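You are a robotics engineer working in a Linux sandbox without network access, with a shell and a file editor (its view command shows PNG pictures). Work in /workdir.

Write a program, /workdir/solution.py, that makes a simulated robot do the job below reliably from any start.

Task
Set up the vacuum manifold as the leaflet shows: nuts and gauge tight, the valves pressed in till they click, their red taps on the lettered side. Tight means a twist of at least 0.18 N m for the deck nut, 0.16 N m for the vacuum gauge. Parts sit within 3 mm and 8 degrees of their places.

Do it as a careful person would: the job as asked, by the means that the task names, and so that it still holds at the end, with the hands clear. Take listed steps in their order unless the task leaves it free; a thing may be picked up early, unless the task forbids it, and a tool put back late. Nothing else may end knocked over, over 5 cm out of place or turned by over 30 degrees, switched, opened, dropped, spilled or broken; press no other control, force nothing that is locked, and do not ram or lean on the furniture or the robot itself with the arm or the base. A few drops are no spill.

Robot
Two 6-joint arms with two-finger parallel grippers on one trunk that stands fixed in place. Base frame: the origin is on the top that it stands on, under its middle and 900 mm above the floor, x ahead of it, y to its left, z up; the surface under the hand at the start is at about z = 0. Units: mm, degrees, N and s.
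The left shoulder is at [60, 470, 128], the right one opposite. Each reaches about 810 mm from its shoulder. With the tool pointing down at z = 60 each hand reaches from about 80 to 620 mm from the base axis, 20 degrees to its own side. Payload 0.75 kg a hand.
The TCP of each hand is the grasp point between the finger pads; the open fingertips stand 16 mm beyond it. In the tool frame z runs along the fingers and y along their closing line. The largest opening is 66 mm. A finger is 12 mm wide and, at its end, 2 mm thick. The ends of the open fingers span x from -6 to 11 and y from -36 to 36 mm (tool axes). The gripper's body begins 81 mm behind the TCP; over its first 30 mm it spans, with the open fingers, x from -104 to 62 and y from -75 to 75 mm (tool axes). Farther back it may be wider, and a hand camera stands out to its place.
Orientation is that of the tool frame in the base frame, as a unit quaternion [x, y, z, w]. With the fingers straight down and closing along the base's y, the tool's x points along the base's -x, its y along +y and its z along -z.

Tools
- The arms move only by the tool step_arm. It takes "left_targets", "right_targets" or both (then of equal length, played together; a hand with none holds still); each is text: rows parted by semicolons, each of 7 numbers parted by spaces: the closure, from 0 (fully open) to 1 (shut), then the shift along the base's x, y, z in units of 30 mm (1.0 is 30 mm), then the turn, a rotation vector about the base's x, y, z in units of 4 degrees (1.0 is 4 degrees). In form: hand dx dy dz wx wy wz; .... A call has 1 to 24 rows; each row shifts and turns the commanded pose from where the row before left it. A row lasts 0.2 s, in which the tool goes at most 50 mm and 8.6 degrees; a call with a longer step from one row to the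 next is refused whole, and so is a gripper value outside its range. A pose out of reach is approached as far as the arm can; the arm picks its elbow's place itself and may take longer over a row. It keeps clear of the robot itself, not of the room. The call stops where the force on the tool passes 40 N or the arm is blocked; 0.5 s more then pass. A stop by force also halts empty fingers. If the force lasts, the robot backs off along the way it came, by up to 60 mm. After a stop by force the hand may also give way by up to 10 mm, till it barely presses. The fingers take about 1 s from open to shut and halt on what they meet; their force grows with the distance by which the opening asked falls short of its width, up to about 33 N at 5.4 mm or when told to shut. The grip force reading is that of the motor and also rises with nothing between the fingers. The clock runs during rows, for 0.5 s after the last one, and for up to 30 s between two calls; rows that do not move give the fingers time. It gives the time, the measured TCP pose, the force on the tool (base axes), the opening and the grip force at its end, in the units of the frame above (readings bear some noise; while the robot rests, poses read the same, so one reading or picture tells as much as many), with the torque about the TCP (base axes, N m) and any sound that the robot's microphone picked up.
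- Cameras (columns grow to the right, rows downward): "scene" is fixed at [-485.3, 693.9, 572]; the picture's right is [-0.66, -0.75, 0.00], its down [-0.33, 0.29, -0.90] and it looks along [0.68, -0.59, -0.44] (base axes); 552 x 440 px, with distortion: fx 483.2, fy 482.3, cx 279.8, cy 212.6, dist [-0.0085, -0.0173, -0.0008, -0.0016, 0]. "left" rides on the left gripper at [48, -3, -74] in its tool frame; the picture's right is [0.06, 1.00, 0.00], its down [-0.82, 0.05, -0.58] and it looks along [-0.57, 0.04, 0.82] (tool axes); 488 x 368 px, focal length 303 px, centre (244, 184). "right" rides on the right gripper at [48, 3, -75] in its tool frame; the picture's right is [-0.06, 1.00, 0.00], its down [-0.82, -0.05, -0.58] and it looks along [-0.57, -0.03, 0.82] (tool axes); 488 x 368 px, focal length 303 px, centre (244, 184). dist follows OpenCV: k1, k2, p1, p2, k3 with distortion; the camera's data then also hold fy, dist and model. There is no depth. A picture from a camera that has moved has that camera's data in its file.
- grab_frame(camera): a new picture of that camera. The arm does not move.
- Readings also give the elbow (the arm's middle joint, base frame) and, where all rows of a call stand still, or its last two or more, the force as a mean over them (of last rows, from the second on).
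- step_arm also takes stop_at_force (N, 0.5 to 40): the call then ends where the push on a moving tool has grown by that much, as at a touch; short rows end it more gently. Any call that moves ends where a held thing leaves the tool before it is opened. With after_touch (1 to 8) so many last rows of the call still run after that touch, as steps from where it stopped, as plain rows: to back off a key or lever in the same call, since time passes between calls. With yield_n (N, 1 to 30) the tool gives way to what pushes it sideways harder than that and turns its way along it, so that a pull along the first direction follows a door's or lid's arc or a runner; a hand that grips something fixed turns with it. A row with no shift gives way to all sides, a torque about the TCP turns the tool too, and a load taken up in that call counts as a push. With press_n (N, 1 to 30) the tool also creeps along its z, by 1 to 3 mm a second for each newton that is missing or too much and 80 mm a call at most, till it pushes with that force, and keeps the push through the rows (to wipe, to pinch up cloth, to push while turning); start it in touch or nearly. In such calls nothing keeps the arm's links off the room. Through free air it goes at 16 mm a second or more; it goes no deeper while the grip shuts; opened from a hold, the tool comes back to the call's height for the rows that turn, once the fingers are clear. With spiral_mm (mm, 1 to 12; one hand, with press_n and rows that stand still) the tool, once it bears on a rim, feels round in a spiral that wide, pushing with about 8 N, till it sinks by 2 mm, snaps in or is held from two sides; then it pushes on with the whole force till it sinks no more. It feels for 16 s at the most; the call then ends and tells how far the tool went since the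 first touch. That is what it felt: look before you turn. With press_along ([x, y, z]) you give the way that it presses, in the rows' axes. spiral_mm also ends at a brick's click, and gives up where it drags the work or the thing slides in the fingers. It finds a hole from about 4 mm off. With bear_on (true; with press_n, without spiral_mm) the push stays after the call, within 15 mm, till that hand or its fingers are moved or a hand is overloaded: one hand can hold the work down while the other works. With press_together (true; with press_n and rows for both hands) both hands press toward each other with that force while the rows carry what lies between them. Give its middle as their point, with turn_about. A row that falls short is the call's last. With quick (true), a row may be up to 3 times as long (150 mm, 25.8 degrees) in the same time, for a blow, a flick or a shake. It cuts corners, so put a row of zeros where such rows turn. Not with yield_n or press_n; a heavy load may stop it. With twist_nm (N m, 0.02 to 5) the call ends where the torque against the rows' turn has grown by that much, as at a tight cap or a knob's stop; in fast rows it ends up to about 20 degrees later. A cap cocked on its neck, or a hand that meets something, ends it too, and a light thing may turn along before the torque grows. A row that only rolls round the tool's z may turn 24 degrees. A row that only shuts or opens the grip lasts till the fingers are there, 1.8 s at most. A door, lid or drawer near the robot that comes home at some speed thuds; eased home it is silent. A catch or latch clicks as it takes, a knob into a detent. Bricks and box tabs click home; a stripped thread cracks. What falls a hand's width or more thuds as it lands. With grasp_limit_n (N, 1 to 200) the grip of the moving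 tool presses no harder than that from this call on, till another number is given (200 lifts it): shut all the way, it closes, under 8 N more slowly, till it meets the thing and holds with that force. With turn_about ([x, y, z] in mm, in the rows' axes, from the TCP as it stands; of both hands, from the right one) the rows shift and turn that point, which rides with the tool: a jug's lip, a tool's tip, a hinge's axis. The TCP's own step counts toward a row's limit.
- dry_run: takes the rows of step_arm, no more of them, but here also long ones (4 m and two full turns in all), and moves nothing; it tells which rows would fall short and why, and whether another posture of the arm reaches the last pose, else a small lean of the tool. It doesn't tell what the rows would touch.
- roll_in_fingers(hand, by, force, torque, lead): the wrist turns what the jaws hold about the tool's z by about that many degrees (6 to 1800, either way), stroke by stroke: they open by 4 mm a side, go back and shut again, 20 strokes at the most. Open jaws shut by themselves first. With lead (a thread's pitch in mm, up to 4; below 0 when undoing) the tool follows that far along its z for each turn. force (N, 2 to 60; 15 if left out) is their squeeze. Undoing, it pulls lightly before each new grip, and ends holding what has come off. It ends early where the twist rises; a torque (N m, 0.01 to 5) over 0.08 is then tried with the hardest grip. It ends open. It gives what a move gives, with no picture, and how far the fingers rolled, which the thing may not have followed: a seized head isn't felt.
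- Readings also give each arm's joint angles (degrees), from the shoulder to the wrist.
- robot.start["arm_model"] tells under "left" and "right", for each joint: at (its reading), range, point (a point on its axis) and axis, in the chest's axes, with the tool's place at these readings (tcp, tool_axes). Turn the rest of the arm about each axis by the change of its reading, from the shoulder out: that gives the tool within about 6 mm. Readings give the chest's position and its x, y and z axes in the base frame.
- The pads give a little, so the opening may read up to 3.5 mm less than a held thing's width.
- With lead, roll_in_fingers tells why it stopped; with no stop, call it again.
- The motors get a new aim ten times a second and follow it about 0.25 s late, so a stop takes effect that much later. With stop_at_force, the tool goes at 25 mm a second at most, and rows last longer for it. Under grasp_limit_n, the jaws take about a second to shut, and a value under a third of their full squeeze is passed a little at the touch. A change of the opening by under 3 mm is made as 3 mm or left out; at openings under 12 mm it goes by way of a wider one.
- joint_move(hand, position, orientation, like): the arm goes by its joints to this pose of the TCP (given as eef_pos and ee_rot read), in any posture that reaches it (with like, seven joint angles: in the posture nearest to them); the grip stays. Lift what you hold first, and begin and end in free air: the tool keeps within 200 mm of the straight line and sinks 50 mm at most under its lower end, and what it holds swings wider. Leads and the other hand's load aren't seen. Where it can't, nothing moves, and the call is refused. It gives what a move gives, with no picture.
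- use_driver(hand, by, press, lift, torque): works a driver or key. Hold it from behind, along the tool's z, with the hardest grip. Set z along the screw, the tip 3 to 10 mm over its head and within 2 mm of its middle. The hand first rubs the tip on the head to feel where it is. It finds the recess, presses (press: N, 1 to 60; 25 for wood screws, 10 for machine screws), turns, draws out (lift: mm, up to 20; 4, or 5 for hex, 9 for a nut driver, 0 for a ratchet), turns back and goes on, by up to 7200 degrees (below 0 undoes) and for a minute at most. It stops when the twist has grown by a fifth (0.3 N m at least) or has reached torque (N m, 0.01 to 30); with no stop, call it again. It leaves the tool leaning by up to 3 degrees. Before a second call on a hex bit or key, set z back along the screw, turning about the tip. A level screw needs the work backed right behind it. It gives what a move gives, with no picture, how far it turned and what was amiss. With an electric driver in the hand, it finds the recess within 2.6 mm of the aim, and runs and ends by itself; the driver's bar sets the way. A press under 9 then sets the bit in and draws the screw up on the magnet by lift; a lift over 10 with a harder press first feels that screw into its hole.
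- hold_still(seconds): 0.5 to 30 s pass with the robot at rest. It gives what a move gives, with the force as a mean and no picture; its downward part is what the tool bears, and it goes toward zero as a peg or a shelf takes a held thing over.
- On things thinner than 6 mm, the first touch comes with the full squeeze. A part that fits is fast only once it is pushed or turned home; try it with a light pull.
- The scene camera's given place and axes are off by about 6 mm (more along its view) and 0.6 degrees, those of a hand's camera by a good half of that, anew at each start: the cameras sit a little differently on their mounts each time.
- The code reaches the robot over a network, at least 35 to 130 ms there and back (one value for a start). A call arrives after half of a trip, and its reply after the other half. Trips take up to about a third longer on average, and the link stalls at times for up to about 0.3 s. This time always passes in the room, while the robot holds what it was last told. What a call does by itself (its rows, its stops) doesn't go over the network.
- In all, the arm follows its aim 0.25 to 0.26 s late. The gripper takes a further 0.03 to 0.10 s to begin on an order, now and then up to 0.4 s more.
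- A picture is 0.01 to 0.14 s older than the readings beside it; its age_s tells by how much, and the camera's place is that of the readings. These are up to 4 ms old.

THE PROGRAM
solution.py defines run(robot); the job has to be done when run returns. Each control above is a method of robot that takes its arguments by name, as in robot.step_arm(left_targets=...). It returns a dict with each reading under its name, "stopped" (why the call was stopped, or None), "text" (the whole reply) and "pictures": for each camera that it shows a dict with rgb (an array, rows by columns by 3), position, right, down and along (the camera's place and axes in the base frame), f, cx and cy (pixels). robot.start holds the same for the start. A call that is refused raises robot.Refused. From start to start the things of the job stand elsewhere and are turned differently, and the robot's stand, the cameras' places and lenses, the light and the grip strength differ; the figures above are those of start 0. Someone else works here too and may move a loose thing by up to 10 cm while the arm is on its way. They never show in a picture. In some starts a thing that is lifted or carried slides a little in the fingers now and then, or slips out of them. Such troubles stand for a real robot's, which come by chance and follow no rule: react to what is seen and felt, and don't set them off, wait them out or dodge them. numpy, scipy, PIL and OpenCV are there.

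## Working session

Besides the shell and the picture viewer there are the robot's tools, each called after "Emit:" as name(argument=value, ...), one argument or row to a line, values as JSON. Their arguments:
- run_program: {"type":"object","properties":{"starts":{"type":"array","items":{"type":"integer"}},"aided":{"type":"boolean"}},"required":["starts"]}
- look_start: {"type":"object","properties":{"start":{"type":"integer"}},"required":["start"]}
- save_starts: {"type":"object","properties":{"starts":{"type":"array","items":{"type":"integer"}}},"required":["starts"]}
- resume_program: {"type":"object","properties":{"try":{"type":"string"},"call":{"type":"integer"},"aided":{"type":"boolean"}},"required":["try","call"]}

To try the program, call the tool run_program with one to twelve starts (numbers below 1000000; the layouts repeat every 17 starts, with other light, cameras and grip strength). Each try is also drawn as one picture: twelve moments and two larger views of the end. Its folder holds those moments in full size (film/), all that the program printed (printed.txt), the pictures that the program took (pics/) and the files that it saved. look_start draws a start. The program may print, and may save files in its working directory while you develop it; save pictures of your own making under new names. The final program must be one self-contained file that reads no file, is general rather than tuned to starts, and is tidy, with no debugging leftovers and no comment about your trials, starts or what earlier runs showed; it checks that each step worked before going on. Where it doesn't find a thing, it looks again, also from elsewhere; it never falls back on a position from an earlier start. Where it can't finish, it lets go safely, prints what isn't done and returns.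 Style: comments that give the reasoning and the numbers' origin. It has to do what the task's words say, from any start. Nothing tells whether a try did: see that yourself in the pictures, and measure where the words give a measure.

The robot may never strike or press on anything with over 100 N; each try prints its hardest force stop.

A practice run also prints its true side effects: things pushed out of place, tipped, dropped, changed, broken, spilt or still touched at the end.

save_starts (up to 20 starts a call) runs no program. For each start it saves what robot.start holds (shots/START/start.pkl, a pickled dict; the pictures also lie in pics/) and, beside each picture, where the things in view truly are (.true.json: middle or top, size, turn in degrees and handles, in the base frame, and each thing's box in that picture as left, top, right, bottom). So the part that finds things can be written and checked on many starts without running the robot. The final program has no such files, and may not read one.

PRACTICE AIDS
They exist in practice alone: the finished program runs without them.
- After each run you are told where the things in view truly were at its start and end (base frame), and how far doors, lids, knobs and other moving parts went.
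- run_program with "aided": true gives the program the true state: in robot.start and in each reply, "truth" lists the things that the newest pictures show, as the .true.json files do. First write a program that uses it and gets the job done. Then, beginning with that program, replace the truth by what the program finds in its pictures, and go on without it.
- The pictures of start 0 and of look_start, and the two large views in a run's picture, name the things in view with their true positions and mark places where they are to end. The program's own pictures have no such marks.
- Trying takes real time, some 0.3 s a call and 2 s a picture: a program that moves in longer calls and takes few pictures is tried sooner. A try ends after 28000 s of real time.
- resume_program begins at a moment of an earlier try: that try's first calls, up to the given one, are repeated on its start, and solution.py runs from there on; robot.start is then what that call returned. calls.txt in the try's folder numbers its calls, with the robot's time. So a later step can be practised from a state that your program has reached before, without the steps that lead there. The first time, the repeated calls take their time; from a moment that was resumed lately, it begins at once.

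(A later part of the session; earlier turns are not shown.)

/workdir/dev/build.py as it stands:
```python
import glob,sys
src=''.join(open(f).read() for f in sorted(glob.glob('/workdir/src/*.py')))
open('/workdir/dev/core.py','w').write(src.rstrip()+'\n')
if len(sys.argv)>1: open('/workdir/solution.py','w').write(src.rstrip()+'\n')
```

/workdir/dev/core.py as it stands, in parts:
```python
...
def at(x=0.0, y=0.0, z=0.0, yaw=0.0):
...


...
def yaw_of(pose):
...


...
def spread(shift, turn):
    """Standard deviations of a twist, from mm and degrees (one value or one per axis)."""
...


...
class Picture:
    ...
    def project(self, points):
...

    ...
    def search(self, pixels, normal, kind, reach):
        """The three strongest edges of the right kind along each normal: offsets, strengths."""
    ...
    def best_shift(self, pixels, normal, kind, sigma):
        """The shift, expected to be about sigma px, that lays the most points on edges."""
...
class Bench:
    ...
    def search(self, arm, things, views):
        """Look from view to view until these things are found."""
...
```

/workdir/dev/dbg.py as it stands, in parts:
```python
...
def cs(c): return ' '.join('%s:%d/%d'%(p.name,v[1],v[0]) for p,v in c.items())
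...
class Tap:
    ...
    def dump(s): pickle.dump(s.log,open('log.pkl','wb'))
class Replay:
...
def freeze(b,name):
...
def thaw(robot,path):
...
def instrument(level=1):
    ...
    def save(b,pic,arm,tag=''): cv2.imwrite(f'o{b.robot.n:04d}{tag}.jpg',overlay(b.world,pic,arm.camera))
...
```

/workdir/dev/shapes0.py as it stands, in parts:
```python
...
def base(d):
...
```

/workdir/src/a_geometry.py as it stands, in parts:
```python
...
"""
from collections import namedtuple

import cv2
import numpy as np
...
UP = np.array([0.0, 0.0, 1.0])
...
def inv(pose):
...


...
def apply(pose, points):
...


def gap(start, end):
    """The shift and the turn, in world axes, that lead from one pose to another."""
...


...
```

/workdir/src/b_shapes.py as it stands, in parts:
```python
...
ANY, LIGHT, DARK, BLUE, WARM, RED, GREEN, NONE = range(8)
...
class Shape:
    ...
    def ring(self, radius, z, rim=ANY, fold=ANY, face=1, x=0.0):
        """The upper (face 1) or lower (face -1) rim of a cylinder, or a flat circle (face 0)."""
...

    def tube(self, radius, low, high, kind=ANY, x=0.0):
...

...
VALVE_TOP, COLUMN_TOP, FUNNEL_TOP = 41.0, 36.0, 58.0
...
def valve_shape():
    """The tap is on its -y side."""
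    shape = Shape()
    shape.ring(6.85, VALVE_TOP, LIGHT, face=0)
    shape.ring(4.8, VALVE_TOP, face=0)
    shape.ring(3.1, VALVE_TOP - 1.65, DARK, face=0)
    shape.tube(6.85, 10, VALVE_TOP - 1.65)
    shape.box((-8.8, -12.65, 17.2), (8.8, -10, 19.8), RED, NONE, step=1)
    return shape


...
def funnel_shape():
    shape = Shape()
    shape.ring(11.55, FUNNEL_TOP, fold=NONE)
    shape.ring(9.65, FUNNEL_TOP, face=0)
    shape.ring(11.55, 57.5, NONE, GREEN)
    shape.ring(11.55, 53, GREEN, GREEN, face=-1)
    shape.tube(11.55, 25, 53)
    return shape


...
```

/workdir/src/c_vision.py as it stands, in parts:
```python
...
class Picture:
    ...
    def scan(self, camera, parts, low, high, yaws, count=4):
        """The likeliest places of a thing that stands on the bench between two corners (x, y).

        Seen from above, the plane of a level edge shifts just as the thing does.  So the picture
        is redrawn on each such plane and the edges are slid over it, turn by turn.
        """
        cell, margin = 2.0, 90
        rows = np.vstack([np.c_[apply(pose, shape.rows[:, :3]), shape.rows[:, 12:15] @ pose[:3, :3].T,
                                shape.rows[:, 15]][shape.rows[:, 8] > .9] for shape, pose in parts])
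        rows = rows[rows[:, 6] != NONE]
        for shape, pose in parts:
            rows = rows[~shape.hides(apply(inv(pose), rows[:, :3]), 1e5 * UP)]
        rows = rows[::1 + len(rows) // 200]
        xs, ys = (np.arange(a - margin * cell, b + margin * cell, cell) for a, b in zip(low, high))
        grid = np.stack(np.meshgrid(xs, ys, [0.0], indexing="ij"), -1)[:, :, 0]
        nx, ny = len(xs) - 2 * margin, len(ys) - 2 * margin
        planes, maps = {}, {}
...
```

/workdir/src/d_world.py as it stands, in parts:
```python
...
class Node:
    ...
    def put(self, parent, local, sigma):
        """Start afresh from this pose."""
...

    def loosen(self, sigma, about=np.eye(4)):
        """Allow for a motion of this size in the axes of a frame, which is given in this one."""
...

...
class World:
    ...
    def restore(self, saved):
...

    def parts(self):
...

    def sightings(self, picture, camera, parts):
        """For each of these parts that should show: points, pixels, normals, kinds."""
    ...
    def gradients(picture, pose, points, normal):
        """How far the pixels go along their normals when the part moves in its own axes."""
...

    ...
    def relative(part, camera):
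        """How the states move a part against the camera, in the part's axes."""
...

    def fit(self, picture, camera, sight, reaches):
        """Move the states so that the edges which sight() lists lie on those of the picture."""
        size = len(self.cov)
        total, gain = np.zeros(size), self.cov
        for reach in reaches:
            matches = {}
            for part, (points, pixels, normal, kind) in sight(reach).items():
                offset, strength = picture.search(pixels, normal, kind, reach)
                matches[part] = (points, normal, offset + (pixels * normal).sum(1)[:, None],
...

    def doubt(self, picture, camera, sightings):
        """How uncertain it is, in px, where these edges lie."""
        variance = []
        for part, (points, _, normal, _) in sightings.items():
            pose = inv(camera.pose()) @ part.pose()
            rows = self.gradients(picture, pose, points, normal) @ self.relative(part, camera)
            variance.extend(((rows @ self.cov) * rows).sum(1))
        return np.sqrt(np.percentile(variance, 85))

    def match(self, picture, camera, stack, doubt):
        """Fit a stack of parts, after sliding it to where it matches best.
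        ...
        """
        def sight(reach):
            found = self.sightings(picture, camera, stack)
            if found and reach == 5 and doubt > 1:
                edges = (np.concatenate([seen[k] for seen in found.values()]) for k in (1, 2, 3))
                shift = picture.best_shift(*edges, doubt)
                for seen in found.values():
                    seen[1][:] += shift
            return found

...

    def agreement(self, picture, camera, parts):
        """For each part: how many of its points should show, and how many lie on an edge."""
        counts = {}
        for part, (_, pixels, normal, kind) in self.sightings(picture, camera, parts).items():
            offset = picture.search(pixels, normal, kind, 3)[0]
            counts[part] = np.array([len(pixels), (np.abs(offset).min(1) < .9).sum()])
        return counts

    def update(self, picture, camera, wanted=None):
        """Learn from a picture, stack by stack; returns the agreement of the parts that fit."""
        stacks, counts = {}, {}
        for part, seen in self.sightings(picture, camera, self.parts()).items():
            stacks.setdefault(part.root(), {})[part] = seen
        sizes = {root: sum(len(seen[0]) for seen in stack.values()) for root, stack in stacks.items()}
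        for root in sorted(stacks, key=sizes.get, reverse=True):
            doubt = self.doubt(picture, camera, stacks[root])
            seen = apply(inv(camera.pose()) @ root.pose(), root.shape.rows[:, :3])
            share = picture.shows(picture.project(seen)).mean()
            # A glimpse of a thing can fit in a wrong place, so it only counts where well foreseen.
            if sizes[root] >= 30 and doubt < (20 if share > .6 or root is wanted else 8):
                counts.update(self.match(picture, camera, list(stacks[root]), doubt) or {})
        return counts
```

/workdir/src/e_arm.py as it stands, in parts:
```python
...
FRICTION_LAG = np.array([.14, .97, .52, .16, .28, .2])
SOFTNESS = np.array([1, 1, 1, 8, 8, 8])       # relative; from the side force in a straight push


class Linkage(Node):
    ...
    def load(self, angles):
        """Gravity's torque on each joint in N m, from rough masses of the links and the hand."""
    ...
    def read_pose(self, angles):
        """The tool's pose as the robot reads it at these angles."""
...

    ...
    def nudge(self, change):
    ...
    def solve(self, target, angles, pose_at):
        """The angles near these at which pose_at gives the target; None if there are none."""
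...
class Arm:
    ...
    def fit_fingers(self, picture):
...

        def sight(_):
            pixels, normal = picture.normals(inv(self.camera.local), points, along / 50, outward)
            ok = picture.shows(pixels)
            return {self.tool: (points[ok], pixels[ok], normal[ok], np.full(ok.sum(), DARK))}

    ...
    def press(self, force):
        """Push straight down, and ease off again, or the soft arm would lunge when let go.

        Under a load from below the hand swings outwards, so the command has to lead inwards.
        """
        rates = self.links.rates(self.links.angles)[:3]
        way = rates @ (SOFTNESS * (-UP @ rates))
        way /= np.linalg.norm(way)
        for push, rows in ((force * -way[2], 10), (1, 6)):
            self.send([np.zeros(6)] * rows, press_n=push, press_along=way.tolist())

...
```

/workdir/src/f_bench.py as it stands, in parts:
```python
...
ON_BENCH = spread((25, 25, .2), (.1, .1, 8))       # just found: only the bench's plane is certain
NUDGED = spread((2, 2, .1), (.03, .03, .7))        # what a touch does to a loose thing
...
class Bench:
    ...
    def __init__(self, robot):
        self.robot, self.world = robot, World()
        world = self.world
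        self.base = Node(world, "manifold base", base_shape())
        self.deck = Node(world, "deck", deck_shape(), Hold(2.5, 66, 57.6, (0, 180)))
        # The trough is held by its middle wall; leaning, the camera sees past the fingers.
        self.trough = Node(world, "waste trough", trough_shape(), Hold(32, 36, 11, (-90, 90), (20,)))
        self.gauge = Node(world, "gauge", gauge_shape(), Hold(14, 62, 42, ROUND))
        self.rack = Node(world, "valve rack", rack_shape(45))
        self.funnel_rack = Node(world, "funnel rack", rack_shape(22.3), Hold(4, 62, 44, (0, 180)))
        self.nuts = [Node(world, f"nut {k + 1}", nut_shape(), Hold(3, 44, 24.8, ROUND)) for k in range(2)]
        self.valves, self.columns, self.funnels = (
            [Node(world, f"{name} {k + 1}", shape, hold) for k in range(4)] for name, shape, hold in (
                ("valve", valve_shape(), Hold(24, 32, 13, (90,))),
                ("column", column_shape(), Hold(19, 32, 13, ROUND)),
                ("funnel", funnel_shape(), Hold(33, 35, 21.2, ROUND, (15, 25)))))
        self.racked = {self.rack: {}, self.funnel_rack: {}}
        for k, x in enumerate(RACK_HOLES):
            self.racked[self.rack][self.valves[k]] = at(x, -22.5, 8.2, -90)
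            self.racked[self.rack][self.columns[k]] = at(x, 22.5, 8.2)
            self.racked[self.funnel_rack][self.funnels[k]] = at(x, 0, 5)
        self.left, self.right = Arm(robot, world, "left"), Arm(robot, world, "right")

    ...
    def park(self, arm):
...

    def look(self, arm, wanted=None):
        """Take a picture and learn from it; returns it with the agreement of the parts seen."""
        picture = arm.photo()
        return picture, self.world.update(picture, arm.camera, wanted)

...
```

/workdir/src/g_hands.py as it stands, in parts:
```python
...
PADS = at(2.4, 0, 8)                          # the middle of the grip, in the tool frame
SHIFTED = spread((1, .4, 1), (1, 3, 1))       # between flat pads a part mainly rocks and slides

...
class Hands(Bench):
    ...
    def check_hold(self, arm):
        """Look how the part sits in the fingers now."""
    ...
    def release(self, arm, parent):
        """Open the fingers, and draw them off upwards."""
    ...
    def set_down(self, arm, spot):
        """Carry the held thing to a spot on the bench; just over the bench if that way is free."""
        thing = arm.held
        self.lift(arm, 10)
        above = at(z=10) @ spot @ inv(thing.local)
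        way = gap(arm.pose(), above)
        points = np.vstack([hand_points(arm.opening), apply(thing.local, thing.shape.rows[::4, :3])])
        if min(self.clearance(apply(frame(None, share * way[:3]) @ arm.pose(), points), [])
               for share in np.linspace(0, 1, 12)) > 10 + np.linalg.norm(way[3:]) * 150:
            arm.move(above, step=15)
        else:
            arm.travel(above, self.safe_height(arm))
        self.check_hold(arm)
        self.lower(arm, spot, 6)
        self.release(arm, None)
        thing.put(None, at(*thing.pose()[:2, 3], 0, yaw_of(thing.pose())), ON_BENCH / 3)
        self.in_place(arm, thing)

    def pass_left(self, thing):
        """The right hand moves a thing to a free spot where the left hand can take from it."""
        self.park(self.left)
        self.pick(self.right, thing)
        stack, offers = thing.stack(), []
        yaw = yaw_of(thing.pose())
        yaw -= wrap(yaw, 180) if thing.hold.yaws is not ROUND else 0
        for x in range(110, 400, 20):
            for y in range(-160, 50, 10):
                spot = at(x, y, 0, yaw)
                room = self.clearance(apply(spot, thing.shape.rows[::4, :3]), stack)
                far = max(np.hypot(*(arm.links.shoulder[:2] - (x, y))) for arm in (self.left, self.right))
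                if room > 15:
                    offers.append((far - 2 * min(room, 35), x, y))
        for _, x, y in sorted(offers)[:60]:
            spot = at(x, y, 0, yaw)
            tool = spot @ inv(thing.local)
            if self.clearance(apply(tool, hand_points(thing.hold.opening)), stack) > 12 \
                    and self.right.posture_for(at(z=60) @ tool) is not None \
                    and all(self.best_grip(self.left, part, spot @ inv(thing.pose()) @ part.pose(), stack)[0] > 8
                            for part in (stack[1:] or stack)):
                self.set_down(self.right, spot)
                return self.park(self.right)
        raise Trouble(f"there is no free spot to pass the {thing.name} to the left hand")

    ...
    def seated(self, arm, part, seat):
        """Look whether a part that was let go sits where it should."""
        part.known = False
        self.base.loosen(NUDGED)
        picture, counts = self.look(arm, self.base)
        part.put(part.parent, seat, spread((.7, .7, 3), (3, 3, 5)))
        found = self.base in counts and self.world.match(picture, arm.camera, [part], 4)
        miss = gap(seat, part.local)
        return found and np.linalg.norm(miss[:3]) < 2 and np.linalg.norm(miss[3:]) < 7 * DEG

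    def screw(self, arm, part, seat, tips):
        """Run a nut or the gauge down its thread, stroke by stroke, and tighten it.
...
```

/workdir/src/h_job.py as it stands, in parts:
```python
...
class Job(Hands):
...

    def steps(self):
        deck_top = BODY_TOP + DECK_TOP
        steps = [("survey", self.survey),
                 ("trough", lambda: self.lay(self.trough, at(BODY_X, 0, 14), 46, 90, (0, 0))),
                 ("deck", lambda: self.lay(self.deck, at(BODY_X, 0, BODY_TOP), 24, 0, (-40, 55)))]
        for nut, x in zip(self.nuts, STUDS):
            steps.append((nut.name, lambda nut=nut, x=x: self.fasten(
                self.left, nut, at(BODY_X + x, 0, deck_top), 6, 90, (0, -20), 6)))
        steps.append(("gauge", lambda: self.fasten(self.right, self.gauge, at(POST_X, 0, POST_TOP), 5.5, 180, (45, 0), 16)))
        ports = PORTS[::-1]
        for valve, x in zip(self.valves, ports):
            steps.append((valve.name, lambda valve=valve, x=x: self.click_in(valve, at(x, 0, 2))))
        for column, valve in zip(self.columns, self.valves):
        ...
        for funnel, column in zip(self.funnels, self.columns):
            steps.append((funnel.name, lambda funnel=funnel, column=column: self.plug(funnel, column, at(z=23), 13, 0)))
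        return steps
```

```bash
cd /workdir && python - <<'E'
p='/workdir/src/d_world.py';s=open(p).read()
a=s.index("    def fit(self, picture, camera, sight, reaches):");b=s.index("    def doubt(")
s=s[:a]+'''    def fit(self, picture, camera, sight, reaches, shift=(0, 0)):
        """Move the states so that the edges which sight() lists lie on those of the picture.

        The first search is made this far, in px, from where the edges are expected.
        """
        size = len(self.cov)
        total, gain = np.zeros(size), self.cov
        for reach in reaches:
            matches = {}
            for part, (points, pixels, normal, kind) in sight().items():
                offset, strength = picture.search(pixels + shift, normal, kind, reach)
                matches[part] = (points, normal, offset + ((pixels + shift) * normal).sum(1)[:, None],
                                 np.minimum(strength / 10, 1), self.relative(part, camera))
            # The width of the robust weights shrinks from the search's reach to an edge's noise.
            for width in np.geomspace(reach, max(.6, reach / 6), 4):
                back = inv(camera.pose())
                information, pull = np.zeros((size, size)), np.zeros(size)
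                for part, (points, normal, target, trust, motion) in matches.items():
                    pose = back @ part.pose()
                    miss = target - (picture.project(apply(pose, points)) * normal).sum(1)[:, None]
                    weight = trust / (1 + ((miss - (normal @ shift)[:, None]) / width) ** 2) ** 2
                    pick = np.arange(len(points)), weight.argmax(1)
                    rows = self.gradients(picture, pose, points, normal)
                    weighted = rows.T * weight[pick] / (1.5 * width) ** 2
                    capped = np.linalg.solve(np.eye(6) + weighted @ rows * self.MODEL_ERROR ** 2,
                                             weighted)
                    information += motion.T @ (capped @ rows) @ motion
                    pull += motion.T @ (capped @ miss[pick])
                gain = np.linalg.solve(np.eye(size) + self.cov @ information, self.cov)
                change = gain @ (pull + information @ total) - total
                total, shift = total + change, (0, 0)
                for node in self.nodes:
                    node.nudge(change)
        self.cov = (gain + gain.T) / 2

'''+s[b:]
a=s.index("        def sight(reach):\n            found = self.sightings(picture, camera, stack)");b=s.index("    def agreement(")
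s=s[:a]+'''        sight = partial(self.sightings, picture, camera, stack)
        edges = [np.concatenate(column) for column in zip(*sight().values())]
        if not edges:
            return None
        shift = picture.best_shift(*edges[1:], doubt) if doubt > 1 else (0, 0)
        # Stray edges meet a quarter of the points or so, the right ones well over half.
        saved, best = self.save(), (.5, None, self.save())
        # A wide search copes with a wrong turn or distance, a narrow one with edges close together.
        for reaches in (5, 4, 3, 2), (2, 2, 2):
            self.restore(saved)
            self.fit(picture, camera, sight, reaches, shift)
            counts = self.agreement(picture, camera, stack)
            shown, met = sum(counts.values(), np.array([1e-9, 0]))
            if met / shown > best[0]:
                best = (met / shown, counts, self.save())
            if best[0] > .75:
                break
        self.restore(best[2])
        return best[1]

'''+s[b:]
open(p,'w').write(s)
p='/workdir/src/a_geometry.py';s=open(p).read()
s=s.replace("from collections import namedtuple\n","from collections import namedtuple\nfrom functools import partial\n");open(p,'w').write(s)
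p='/workdir/src/e_arm.py';s=open(p).read()
s=s.replace("def sight(_):","def sight():")
s=s.replace('''SOFTNESS = np.array([1, 1, 1, 8, 8, 8])       # relative; from the side force in a straight push
''','')
s=s.replace('''        Under a load from below the hand swings outwards, so the command has to lead inwards.
        """
        rates = self.links.rates(self.links.angles)[:3]
        way = rates @ (SOFTNESS * (-UP @ rates))
        way /= np.linalg.norm(way)
        for push, rows in ((force * -way[2], 10), (1, 6)):
''','''        Under a load from below the hand swings outwards; a lead of one in five leaves no side force.
        """
        inward = (self.links.shoulder - self.pose()[:3, 3]) * (1, 1, 0)
        turn = self.links.read_pose(self.links.angles)[:3, :3] @ self.pose()[:3, :3].T
        way = turn @ (.2 * inward / np.linalg.norm(inward) - UP)
        for push, rows in ((force, 10), (1, 6)):
''')
open(p,'w').write(s)
p='/workdir/src/b_shapes.py';s=open(p).read()
s=s.replace("shape.ring(6.85, VALVE_TOP, LIGHT, face=0)","shape.ring(6.85, VALVE_TOP, face=0)");open(p,'w').write(s)
E
python dev/build.py; cat > dev/t_match.py <<'E'
import sys;sys.path.insert(0,'/workdir/dev')
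from dbg import *
for n,who,blob in pickle.load(open('/workdir/dev/cases033.pkl','rb')):
    w,pic,cam,stack,doubt=pickle.loads(blob)
    if 'valve' in stack[0].name: stack[0].shape=valve_shape()
    T=stack[0].pose();c=w.match(pic,cam,stack,doubt);print(n,who[:4],c and cs(c),gap(T,stack[0].pose())[:3].round(1))
E
python dev/t_match.py; python dev/t_find.py 2>&1 | tail -30
```

```text
717 chec valve 3:95/110 [-0.2 -0.  -0.5]
719 chec valve 3:94/110 [-0.3  0.1 -0.6]
722 chec valve 3:84/110 [-0.   0.  -0.7]
734 seat valve 3:127/138 [-0.1 -0.   0.6]
750 chec valve 4:98/109 [-0.3 -0.1 -0.1]
752 chec valve 4:89/111 [-0.2  0.1 -0.6]
755 chec valve 4:88/109 [ 1.3 -0.4 -0.8]
767 seat valve 4:125/141 [-0.3 -0.   3.3]
779 seat valve 4:135/140 [-0.2 -0.   0.7]
795 chec column 1:62/73 [ 0.6 -0.2 -0.3]
797 chec column 1:50/73 [ 0.2 -0.  -0.4]
800 chec column 1:48/73 [-0.2  0.   0. ]
826 seat column 1:102/120 [-0.4  0.1 -0.7]
842 chec column 2:55/68 [ 0.  -1.   0.3]
844 chec column 2:49/67 [ 0.1 -0.  -0.2]
847 chec column 2:47/68 [-0.1  0.   0. ]
868 seat column 2:105/120 [-0.7  0.2 -1. ]
884 chec column 3:50/70 [ 0.3 -1.2  0.2]
886 chec column 3:45/69 [-0.   0.   0.1]
889 chec column 3:49/71 [-0.  -0.   0.1]
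905 seat column 3:95/123 [-0.4 -0.1 -0.3]
921 chec column 4:50/65 [ 0.4 -0.5 -0. ]
923 chec column 4:42/66 [ 0.1 -0.1 -0.2]
926 chec column 4:40/67 [-0.1  0.  -0. ]
942 seat column 4:103/119 [-0.2 -0.5 -0.4]
```

```bash
cd /workdir && python - <<'E'
p='/workdir/src/h_job.py';s=open(p).read()
s=s.replace('''    def steps(self):
''','''    def tidy_up(self):
        """Put the funnel rack back where it stood, and take the hands away."""
        self.park(self.left)
        rack = self.funnel_rack
        if rack in self.homes:
            self.pick(self.right, rack)
            self.set_down(self.right, self.homes[rack])
        self.park(self.right)

    def steps(self):
''')
s=s.replace("        return steps\n","        return steps + [(\"tidying up\", self.tidy_up)]\n")
open(p,'w').write(s)
p='/workdir/src/g_hands.py';s=open(p).read()
s=s.replace("        stack, offers = thing.stack(), []\n","        self.homes.setdefault(thing, at(*thing.pose()[:2, 3], 0, yaw_of(thing.pose())))\n        stack, offers = thing.stack(), []\n")
open(p,'w').write(s)
p='/workdir/src/f_bench.py';s=open(p).read()
s=s.replace("        self.racked = {self.rack: {}, self.funnel_rack: {}}\n","        self.homes, self.racked = {}, {self.rack: {}, self.funnel_rack: {}}\n")
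open(p,'w').write(s)
E
python dev/build.py; cat > solution.py <<'E'
import sys; sys.path.insert(0,'/workdir/dev')
from dbg import *
def run(robot):
    sys.stdout=open('log.txt','w',buffering=1)
    instrument();t,b=thaw(robot,'032_start0/f1held');b.homes={b.funnel_rack:at(224,-209,0,-2)}
    L=b.left;S=dict(b.steps())
    try:
        f=b.funnels[0];c=b.columns[0]
        b.fit(L,c,at(z=23),13,0)
        for F in (3,10):
            L.press(F);b.check_hold(L);b.look(L,b.base);print('height over column',(inv(c.pose())@f.pose())[:3,3])
        b.release(L,c);b.seated(L,f,at(z=23));freeze(b,'f1')
        for k in (2,3,4): S['funnel %d'%k]();freeze(b,'f%d'%k)
        S['tidying up']()
    except Trouble as e: print('TROUBLE',e)
    finally: t.dump()
E
```

```text
(no output)
```

Emit:
resume_program(
  try="032_start0",
  call=952,
)

```text
start 0: the program ran to its end; ended at 1787 s after 180 calls; force stops 0; side effects: none; picture: runs/034_start0/film.png
truly, at the start (base frame, mm): manifold base middle [272.0, 159.0, 42.0], turned -104.0 degrees; waste trough middle [259.0, -90.0, 22.0], turned 28.0 degrees; manifold deck middle [290.0, 379.0, 6.0], turned -1.0 degrees; spin column middle [211.0, 528.0, 26.0], turned -97.0 degrees; column funnel middle [152.0, -205.0, 34.0], turned -92.0 degrees; spin column middle [255.0, 522.0, 26.0], turned -97.0 degrees; column funnel middle [197.0, -206.0, 34.0], turned -92.0 degrees; spin column middle [300.0, 517.0, 26.0], turned -97.0 degrees; column funnel middle [242.0, -207.0, 34.0], turned -92.0 degrees; spin column middle [345.0, 512.0, 26.0], turned -97.0 degrees; column funnel middle [287.0, -209.0, 34.0], turned -92.0 degrees; deck nut middle [96.0, -242.0, 8.0], turned -82.0 degrees; deck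 nut middle [226.0, -322.0, 8.0], turned -101.0 degrees; vacuum gauge middle [342.0, -308.0, 18.0], turned -58.0 degrees; luer valve middle [202.0, 483.0, 29.0], turned -97.0 degrees; luer valve middle [247.0, 478.0, 29.0], turned -97.0 degrees
truly, at the end (base frame, mm): manifold base middle [258.0, 154.0, 42.0], turned -105.0 degrees; manifold deck middle [265.0, 182.0, 66.0], turned 75.0 degrees; spin column middle [249.0, 124.0, 111.0], turned -133.0 degrees; column funnel middle [249.0, 124.0, 145.0], turned -151.0 degrees; spin column middle [260.0, 163.0, 111.0], turned -127.0 degrees; column funnel middle [260.0, 163.0, 145.0], turned -167.0 degrees; spin column middle [270.0, 202.0, 111.0], turned -126.0 degrees; column funnel middle [270.0, 202.0, 145.0], turned -169.0 degrees; spin column middle [281.0, 240.0, 111.0], turned -128.0 degrees; column funnel middle [281.0, 239.0, 145.0], turned -109.0 degrees; deck nut middle [294.0, 284.0, 80.0], turned -163.0 degrees; deck nut middle [238.0, 81.0, 80.0], turned -46.0 degrees; vacuum gauge middle [221.0, 17.0, 68.0], turned -41.0 degrees; luer valve middle [247.0, 125.0, 83.0], turned -107.0 degrees; luer valve middle [257.0, 164.0, 82.0], turned -108.0 degrees; luer valve middle [268.0, 202.0, 82.0], turned -109.0 degrees
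truly, parts that move: tip box lid turns from 0 (shut) to 110 (open) degrees: -0 at the start, -0 to -0 on the way, -0 at the end
```

```bash
cd /workdir && cut -c1-210 runs/034_start0/log.txt
```

```text
954 t1496 l hold funnel 1:103/121 in tool [11.99  0.66 53.33] tilt 14.4 w 21.6
955 t1496 l look base:127/150 deck:71/71 gauge:9/17 n2:62/81 v1:22/23 c1:80/102 f1:104/121
957 t1498 l hold funnel 1:107/120 in tool [11.99  0.68 53.34] tilt 14.4 w 21.6
962 t1505 l approach miss [ 0.12  0.32  2.05 -0.33 -0.31  0.15]
963 t1508 l stop_a=6 tips [250.79 120.74 154.49] F [-3.3  5.  -3.9] Tz 0.04 j6 56 w 21.6 row 11: F  
963 t1508 l lower -> height 0.4 miss [-1.82  0.27]
964 t1510 l press_=3 tips [251.83 120.39 153.1 ] F [ 0.2 -0.7  5.1] Tz 0.03 j6 55 w 21.6  
965 t1512 l press_=1 tips [251.71 120.51 153.21] F [ 2.4 -1.9  7.1] Tz -0.01 j6 55 w 21.6  
966 t1512 l hold funnel 1:110/121 in tool [12.66  0.46 53.34] tilt 15.1 w 21.6
967 t1512 l look base:105/105 deck:113/118 gauge:28/61 v1:27/62 c1:33/76 c2:21/43 frack:13/15 f2:59/75 f3:57/78 f1:109/121
height over column [-0.32 -0.74 22.16]
968 t1516 l press_=10 tips [252.01 119.72 153.36] F [ 4.8 -6.2 14.9] Tz 0.03 j6 56 w 21.6  
969 t1518 l press_=1 tips [250.85 121.22 153.86] F [-0.2  2.1  0.8] Tz 0.06 j6 55 w 21.6  
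970 t1518 l hold funnel 1:114/124 in tool [12.77  0.47 53.38] tilt 15.2 w 21.6
971 t1518 l look base:105/107 deck:117/121 gauge:33/59 v1:17/63 c1:28/70 c2:21/49 frack:14/17 f2:52/77 f3:59/80 f1:112/122
height over column [-1.3  -1.88 22.4 ]
974 t1521 l look base:137/178 deck:104/114 gauge:113/154 n2:22/87 v1:48/57 c1:36/115 frack:46/46 f2:47/71 f3:50/74 f4:17/29
974 t1521 l SEATED funnel 1:139/169 [ 0.12 -0.28 -0.82  1.31 -1.08  0.02] base (262.8 153.4 -0.3 yaw -105.3 tilt 0.3)
== state f1 call 974
977 t1528 l look frack:79/111 f2:112/139 f3:95/120 f4:49/73 base:156/227 gauge:78/159
979 t1530 l look frack:70/91 f2:146/180 f3:70/80 f4:22/29 base:107/126 gauge:12/23
984 t1537 l approach miss [-0.14  0.79 -0.65 -0.24 -0.18 -0.01]
985 t1539 l stop_a=12 tips [169.6  -80.32  39.63] F [ 0.1 -1.1  3.3] Tz 0.03 j6 -57 w 34.4  
987 t1540 l PICKED funnel 2 w 21.6 heading -30 lean 15
989 t1542 l hold funnel 2:109/120 in tool [10.13  0.14 50.4 ] tilt 14.8 w 21.6
991 t1547 l hold funnel 2:100/118 in tool [ 9.81  0.12 50.54] tilt 14.5 w 21.6
992 t1547 l look base:109/118 deck:105/114 n2:11/18 v1:49/60 v2:42/43 c1:40/53 c2:90/110 f1:9/12 f2:101/118
994 t1550 l hold funnel 2:106/119 in tool [ 9.54  0.12 50.75] tilt 14.4 w 21.6
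999 t1556 l approach miss [-0.8  -0.92  0.3  -0.32 -0.11  0.04]
1004 t1562 l approach miss [-0.25  0.2  -0.96 -0.06 -0.06 -0.08]
1005 t1565 l stop_a=6 tips [263.1  161.74 150.84] F [-3.1  4.2 -2.8] Tz 0.07 j6 61 w 21.6 row 10: F  
1005 t1565 l lower -> height -0.3 miss [-0.75  0.44]
1006 t1567 l press_=3 tips [263.36 160.9  150.39] F [-1.3  0.   4.8] Tz 0.06 j6 61 w 21.6  
1007 t1569 l press_=1 tips [263.34 161.01 150.48] F [ 0.2 -1.3  6.9] Tz 0.0 j6 61 w 21.6  
1010 t1572 l look base:139/144 deck:135/150 gauge:46/73 n2:4/26 v1:4/51 v2:46/56 c1:22/62 c2:40/110 c3:5/6 f1:56/150 frack:59/59 f3:48/67 f4:52/69
1010 t1572 l SEATED funnel 2:141/172 [-0.06 -0.07 -0.71  0.99 -0.29  0.  ] base (263.4 153.4 -0.4 yaw -105.3 tilt 0.3)
== state f2 call 1010
1013 t1579 l look frack:91/102 f3:114/142 f4:81/123 base:117/149 gauge:118/180
1015 t1581 l look frack:86/94 f3:141/178 f4:62/84 base:64/77 gauge:17/29
1020 t1588 l approach miss [ 0.11 -0.1  -1.09 -0.18 -0.37 -0.19]
1021 t1590 l stop_a=12 tips [215.2  -80.67  41.11] F [0.3 0.  3.2] Tz 0.05 j6 -53 w 34.8  
1023 t1592 l PICKED funnel 3 w 21.6 heading -29 lean 15
1025 t1593 l hold funnel 3:107/119 in tool [10.35  0.36 52.83] tilt 14.4 w 21.6
1027 t1599 l hold funnel 3:109/121 in tool [10.31  0.49 52.69] tilt 14.3 w 21.6
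1028 t1599 l look base:106/112 deck:106/114 v2:59/62 v3:30/33 c2:32/50 c3:86/105 f2:8/12 f3:106/120
1030 t1601 l hold funnel 3:108/118 in tool [10.86  0.49 52.72] tilt 14.9 w 21.6
1035 t1608 l approach miss [-0.03 -0.38  1.68 -0.35 -0.14  0.12]
1036 t1611 l stop_a=6 tips [273.86 198.49 152.51] F [0.7 1.  1.6] Tz 0.06 j6 69 w 21.6 row 10: F  
1036 t1611 l lower -> height -0.9 miss [-0.67  0.4 ]
1037 t1613 l press_=3 tips [273.32 198.48 152.52] F [0.4 0.3 3.4] Tz 0.09 j6 69 w 21.6  
1038 t1615 l press_=1 tips [273.09 198.59 152.61] F [ 1.5 -0.3  4.5] Tz 0.04 j6 69 w 21.6  
1041 t1618 l look base:138/141 deck:154/177 gauge:24/35 v1:0/8 v2:9/68 v3:49/60 c2:12/64 c3:25/114 f1:50/125 f2:51/144 frack:62/62 f4:47/64
1041 t1618 l SEATED funnel 3:146/178 [-0.24 -0.84 -0.9   1.04 -0.61 -0.03] base (262.4 153.0 -0.3 yaw -105.2 tilt 0.3)
== state f3 call 1041
1044 t1624 l look frack:186/188 f4:112/142
1046 t1626 l look frack:142/149 f4:141/176
1051 t1633 l approach miss [-0.49  1.11 -0.31  0.2   0.08  0.13]
1052 t1634 l stop_a=12 tips [257.58 -86.33  42.53] F [-1.2 -1.3  3.7] Tz -0.04 j6 24 w 34.8  
1054 t1636 l PICKED funnel 4 w 21.0 heading -90 lean 16
1056 t1638 l hold funnel 4:97/109 in tool [15.4  -0.4  51.91] tilt 15.3 w 21.0
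1058 t1643 l hold funnel 4:99/107 in tool [15.69 -0.3  51.97] tilt 15.6 w 21.0
1059 t1643 l look base:105/110 deck:102/113 gauge:14/21 v3:38/49 c3:30/50 c4:67/83 f1:25/78 f3:6/10 f4:100/108 frack:21/27
1061 t1645 l hold funnel 4:99/107 in tool [15.8  -0.23 51.89] tilt 15.7 w 21.0
1066 t1652 l approach miss [-1.18 -0.85  1.76 -0.37 -0.12  0.19]
1071 t1658 l approach miss [-0.39 -0.29 -0.72  0.02  0.13  0.19]
1072 t1661 l stop_a=6 tips [283.45 232.24 153.45] F [-0.1  0.2 -0.6] Tz 0.07 j6 76 w 21.0 row 10: F  
1072 t1661 l lower -> height -0.6 miss [ 0.04 -0.81]
1073 t1664 l press_=3 tips [282.94 232.12 153.46] F [1.  0.1 4.7] Tz 0.01 j6 77 w 21.0  
1074 t1665 l press_=1 tips [282.94 232.22 153.46] F [ 0.3 -0.3  2.2] Tz 0.08 j6 77 w 21.0  
1077 t1668 l look base:140/147 deck:150/177 gauge:20/33 v2:0/8 v3:13/59 v4:35/50 c3:12/61 c4:54/122 f1:44/102 f2:87/130 f3:121/151 frack:73/75
1077 t1668 l SEATED funnel 4:145/172 [ 0.18 -0.27 -0.56  0.13  0.62  0.01] base (262.5 152.1 -0.2 yaw -105.4 tilt 0.4)
== state f4 call 1077
1082 t1683 r look frack:155/157 base:102/121 gauge:0/15
1084 t1685 r look frack:135/150 base:43/43
1089 t1691 r approach miss [-0.36  0.31  0.55  0.46 -0.05 -0.16]
1090 t1693 r stop_a=12 tips [188.86 -82.33   3.49] F [0.1 0.2 2.4] Tz -0.03 j6 -106 w 62.4  
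1092 t1696 r PICKED funnel rack w 44.4 heading -179 lean 1
1092 t1696 r set down at (224.0 -209.0 0.0 yaw -2.0 tilt 0.0)
1094 t1697 r hold funnel rack:127/130 in tool [ 2.73 -0.15 20.61] tilt 0.6 w 44.4
1096 t1700 r hold funnel rack:130/130 in tool [ 2.76 -0.07 20.67] tilt 0.6 w 44.4
1097 t1703 r stop_a=6 tips [ 222.17 -206.61    4.17] F [-1.7 -0.7 -1.8] Tz 0.01 j6 -116 w 44.4 row 10: F  
1097 t1703 r lower -> height 0.5 miss [0.93 2.39]
1100 t1706 r look 
1100 t1706 r find funnel rack NO
1104 t1713 r look base:215/234 deck:38/41 gauge:74/137 n2:7/9 frack:176/177
1104 t1713 r find funnel rack NO
1106 t1718 r look base:95/132 deck:37/45 gauge:104/137 n2:44/51 frack:182/185
1106 t1718 r find funnel rack NO
1108 t1724 r look frack:177/182
1108 t1724 r find funnel rack NO
1111 t1734 r look frack:114/186 base:36/61
1111 t1734 r find funnel rack NO
1115 t1747 r look frack:174/175
1115 t1747 r find funnel rack NO
1118 t1755 r look base:281/314 deck:167/220 gauge:98/132 n1:14/20 n2:39/57 v1:34/40 v2:12/16 v3:13/15 v4:12/14 c1:29/58 c2:17/29 c3:15/24 c4:6/6 f1:26/51 frack:76/89
1118 t1755 r find funnel rack NO
1120 t1758 r look base:243/272 deck:119/173 gauge:70/121 n2:35/43 v1:34/42 v2:14/14 v3:13/15 c1:23/50 c2:9/14 frack:179/179
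1120 t1758 r find funnel rack NO
1122 t1760 r look base:195/232 deck:60/98 gauge:69/111 n2:41/43 v1:25/34 frack:143/143
1122 t1760 r find funnel rack NO
1124 t1765 r look frack:37/37
1124 t1765 r find funnel rack NO
1127 t1772 r look frack:167/167
1127 t1772 r find funnel rack NO
1130 t1782 r look frack:55/55
1130 t1782 r find funnel rack NO
1132 t1787 r look base:104/132 gauge:10/12 frack:93/106
1132 t1787 r find funnel rack NO
TROUBLE cannot find the funnel rack
```

```bash
cd /workdir && python - <<'E'
import cv2,numpy as np
ims=[cv2.imread(f)[130:736,150:830] for f in ('runs/034_start0/o1041s.jpg','runs/034_start0/o1077s.jpg','runs/034_start0/o1061h.jpg','runs/034_start0/o1118.jpg')]
cv2.imwrite('dev/m.png',np.vstack([np.hstack(ims[:2]),np.hstack(ims[2:])]))
E
cat dev/t_find.py
```

```text
import sys,json,glob; sys.path.insert(0,'/workdir/dev')
from dbg import *
V='-v' in sys.argv
for s in [int(a) for a in sys.argv[1:] if a!='-v']:
    rp=Replay(f'runs/008_start{s}/log.pkl');b=Bench(rp);t0=time.time();ims=[]

    line=[]
    for k,(arm,pic) in enumerate(walk(b,rp)):
        c=b.world.update(pic,arm.camera)
        if V: print(k,arm.side,cs(c))
        want=[b.trough,b.funnel_rack,b.gauge,*b.nuts] if arm is b.right else [b.base,b.deck,b.rack]
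        for th in want:
            if not th.known and b.find(th,arm,pic): line.append(f'{th.name}@{k}')
        ims.append(overlay(b.world,pic,arm.camera,1))
    tr=json.load(open(glob.glob(f'shots/{s}/pics/*scene*.true.json')[0]))['things']
    err=[]
    for th,nm in((b.base,'manifold base'),(b.deck,'manifold deck'),(b.trough,'waste trough'),(b.gauge,'vacuum gauge'),(b.nuts[0],'deck nut'),(b.nuts[1],'deck nut'),(b.funnels[0],'column funnel'),(b.columns[0],'spin column')):
        if not th.known: err.append(th.name+':-');continue
        d=min((np.array(x['centre'][:2])-th.pose()[:2,3] for x in tr if x['name']==nm),key=np.linalg.norm);err.append('%.0f,%.0f'%tuple(d))
    print(s,' '.join(line),'|',' '.join(err),'%.0fs'%(time.time()-t0))
    cv2.imwrite(f'dev/m{s%3}.png',grid(ims,4))
```

View /workdir/dev/m.png

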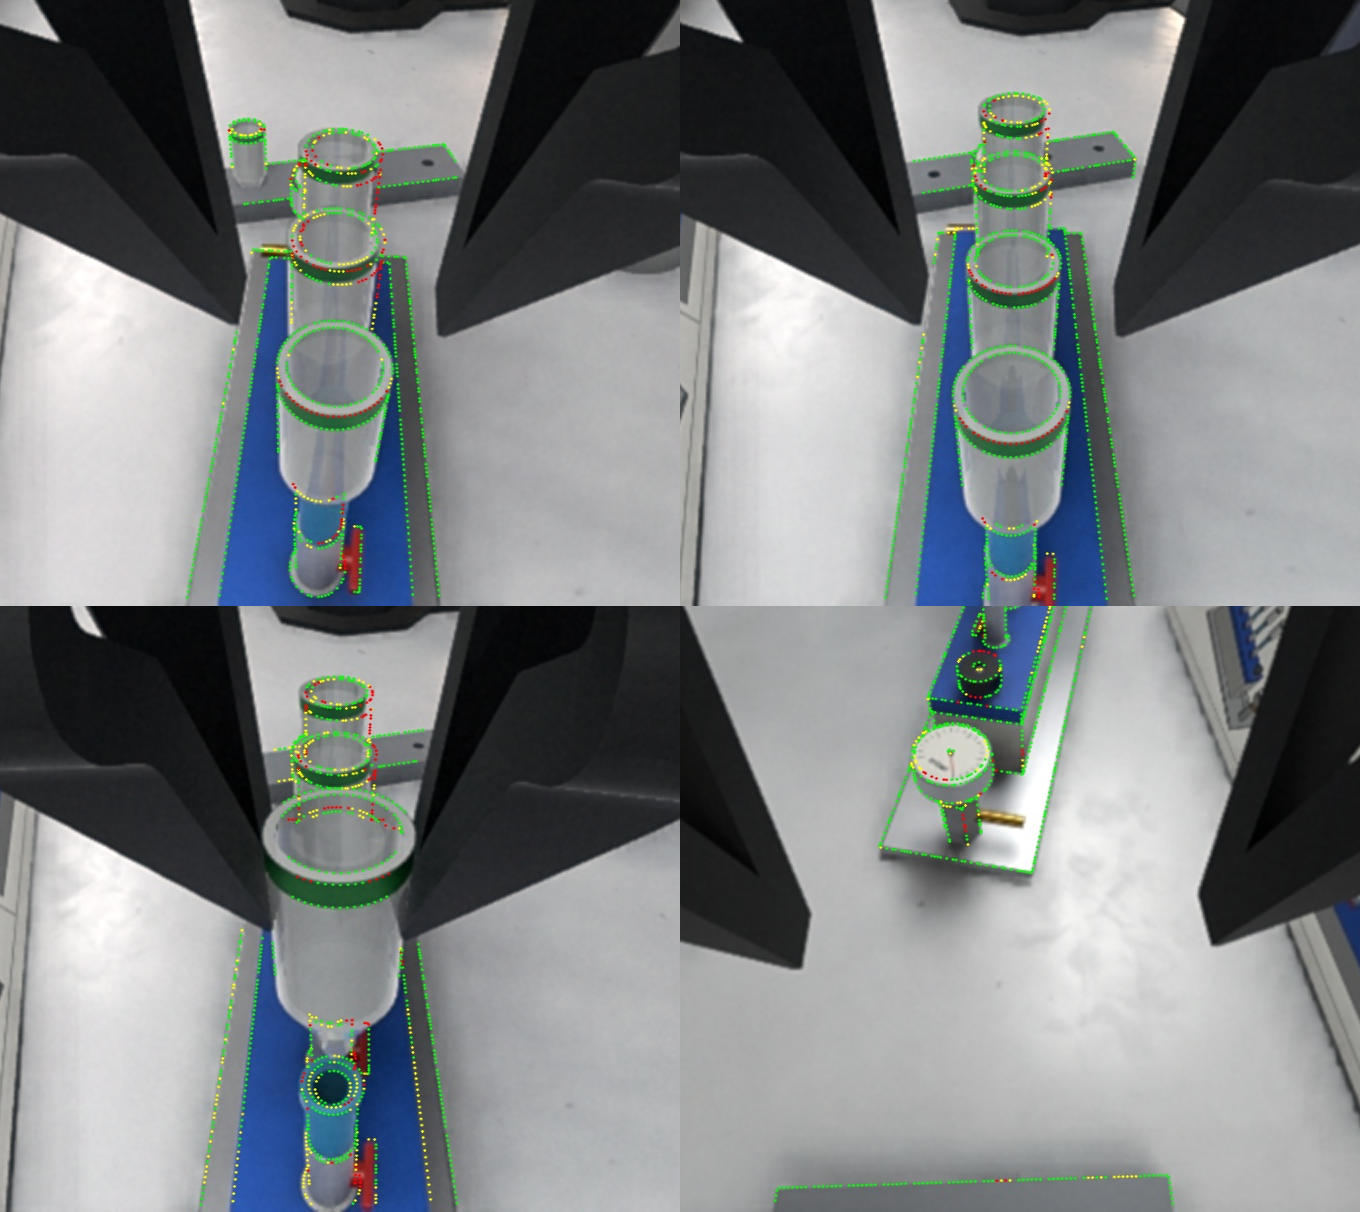

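```bash
cd /workdir && df -h . | tail -1; du -sh runs; python - <<'E'
p='/workdir/src/c_vision.py';s=open(p).read()
s=s.replace("shape.rows[:, 15]][shape.rows[:, 8] > .9] for shape, pose in parts])","shape.rows[:, 15]][shape.rows[:, [8, 11]].max(1) > .9]\n                          for shape, pose in parts])")
open(p,'w').write(s)
p='/workdir/src/d_world.py';s=open(p).read()
s=s.replace('''    def update(self, picture, camera, wanted=None):''','''    def update(self, picture, camera, wanted=None, ignored=None):''')
s=s.replace('''        for part, seen in self.sightings(picture, camera, self.parts()).items():
''','''        parts = [part for part in self.parts() if part is not ignored]
        for part, seen in self.sightings(picture, camera, parts).items():
''')
open(p,'w').write(s)
p='/workdir/src/f_bench.py';s=open(p).read()
s=s.replace("def look(self, arm, wanted=None):","def look(self, arm, wanted=None, ignored=None):").replace("self.world.update(picture, arm.camera, wanted)","self.world.update(picture, arm.camera, wanted, ignored)")
open(p,'w').write(s)
p='/workdir/src/g_hands.py';s=open(p).read()
s=s.replace('''        part.known = False
        self.base.loosen(NUDGED)
        picture, counts = self.look(arm, self.base)
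        part.put(part.parent, seat, spread((.7, .7, 3), (3, 3, 5)))
''','''        part.put(part.parent, seat, spread((.7, .7, 3), (3, 3, 5)))
        self.base.loosen(NUDGED)
        for other in self.valves + self.columns + self.funnels:
            other.loosen(SETTLED)
        picture, counts = self.look(arm, self.base, part)
''')
s=s.replace('''SHIFTED = spread(''','''SETTLED = spread(.05, (.4, .4, .5))           # the push fits have some play
SHIFTED = spread(''')
s=s.replace("yaw_of(thing.pose())), ON_BENCH / 3)","yaw_of(thing.pose())), NUDGED)")
open(p,'w').write(s)
p='/workdir/src/b_shapes.py';s=open(p).read()
s=s.replace("    shape.ring(11.55, 57.5, NONE, GREEN)\n","")
s=s.replace("    shape.tube(11.55, 25, 53)\n    return shape","    shape.tube(11.55, 25, 53)\n    shape.drums += [(0, 11.55, 53, FUNNEL_TOP - 1.5), (0, 9, 20, 25)]\n    return shape")
s=s.replace("shape.ring(11.55, FUNNEL_TOP, fold=NONE)","shape.ring(11.55, FUNNEL_TOP)")
open(p,'w').write(s)
E
python dev/build.py; (python dev/t_find.py 0 1 2 3 4 5 & python dev/t_find.py 6 7 8 9 10 11; wait)
```

```text
/dev/vda        252G  2.6G   79G   4% /
823M	runs
6 waste trough@0 funnel rack@0 nut 1@0 nut 2@0 gauge@1 manifold base@5 | -14,0 deck:- -2,2 0,1 -0,2 -0,1 -0,1 column 1:- 15s
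7 waste trough@0 funnel rack@0 gauge@0 nut 1@0 nut 2@0 manifold base@4 deck@4 valve rack@6 | -0,-0 3,-1 -3,-1 -3,-4 -5,1 -4,1 -4,-0 5,-1 34s
8 waste trough@0 funnel rack@0 gauge@0 nut 1@1 nut 2@1 manifold base@4 | -3,-1 deck:- -4,-0 -4,-1 -5,-1 -5,-1 -4,-0 column 1:- 30s
9 waste trough@0 funnel rack@0 nut 1@0 gauge@1 nut 2@1 manifold base@4 valve rack@6 deck@7 | -5,0 -9,-1 -2,2 -0,0 -1,0 -1,-0 -1,1 -10,-3 34s
10 waste trough@0 funnel rack@0 gauge@0 nut 1@1 nut 2@1 manifold base@4 deck@5 | -0,-0 1,0 -1,1 -1,-2 -3,2 -3,-2 -1,0 column 1:- 25s
11 waste trough@0 funnel rack@0 gauge@0 nut 1@0 nut 2@0 manifold base@4 valve rack@6 deck@7 | 4,-0 0,-2 5,0 6,-2 5,-2 5,1 5,-0 -2,-2 41s
0 waste trough@0 funnel rack@0 nut 1@0 gauge@1 nut 2@1 manifold base@4 valve rack@6 deck@7 | -9,-0 -8,-1 -10,1 -10,1 -9,-0 -9,-0 -10,-0 -8,-0 21s
1 waste trough@0 funnel rack@0 gauge@0 nut 1@0 nut 2@0 manifold base@4 deck@5 valve rack@6 | 3,1 3,2 4,2 6,2 6,1 5,0 5,2 2,1 39s
2 waste trough@0 funnel rack@0 gauge@1 nut 1@1 nut 2@1 manifold base@4 valve rack@6 deck@7 | 3,-2 3,-2 3,-1 2,-2 2,-1 2,-1 3,-0 4,-2 27s
3 waste trough@0 funnel rack@0 gauge@0 nut 1@1 nut 2@1 manifold base@4 valve rack@6 deck@7 | -1,1 -0,0 -1,2 -1,2 -2,2 -1,2 -1,2 0,-0 25s
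4 waste trough@0 funnel rack@0 gauge@0 nut 1@0 nut 2@1 manifold base@4 valve rack@6 deck@7 | 2,-3 2,-4 2,-1 2,-1 1,-0 0,-1 2,-1 2,-4 37s
5 waste trough@0 funnel rack@0 gauge@0 nut 1@0 nut 2@1 manifold base@4 valve rack@6 deck@7 | 5,-3 8,-6 2,-2 2,-5 178,-109 1,-3 1,-3 9,-5 26s
```

```bash
cd /workdir && python dev/t_find.py 5 6 -v | cut -c1-220; python -c "
import cv2,numpy as np
a=cv2.imread('dev/m2.png');b=cv2.imread('dev/m0.png');print(a.shape,b.shape)
cv2.imwrite('dev/m.png',np.vstack([a[:368],b[368:]]))"
```

```text
0 right 
1 right funnel rack:114/114 funnel 1:77/85 funnel 2:70/83 funnel 3:69/84 funnel 4:61/72 waste trough:350/354 gauge:113/139 nut 1:55/59
2 right waste trough:396/412
3 right funnel rack:83/84 funnel 2:69/82 funnel 3:89/110 funnel 4:77/96 waste trough:207/208 gauge:108/128 nut 2:62/71
4 left 
5 left manifold base:654/739 waste trough:246/266 funnel rack:83/83 funnel 1:8/8 nut 1:24/34
6 left 
7 left valve rack:170/172 valve 1:83/89 valve 2:85/92 valve 3:73/88 valve 4:71/79 column 1:84/86 column 2:73/79 column 3:48/51 column 4:27/32
5 waste trough@0 funnel rack@0 gauge@0 nut 1@0 nut 2@1 manifold base@4 valve rack@6 deck@7 | 5,-3 8,-6 2,-2 2,-5 178,-109 1,-3 1,-3 9,-5 11s
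0 right 
1 right funnel rack:125/125 funnel 1:68/78 funnel 2:61/79 funnel 3:70/81 funnel 4:70/81 waste trough:297/314 nut 1:42/50
2 right waste trough:382/399
3 right funnel rack:85/87 funnel 3:89/113 funnel 4:86/104 gauge:127/167 waste trough:101/106 nut 1:54/60
4 left 
5 left 
6 waste trough@0 funnel rack@0 nut 1@0 nut 2@0 gauge@1 manifold base@5 | -14,0 deck:- -2,2 0,1 -0,2 -0,1 -0,1 column 1:- 9s
(736, 1952, 3) (736, 1952, 3)
```

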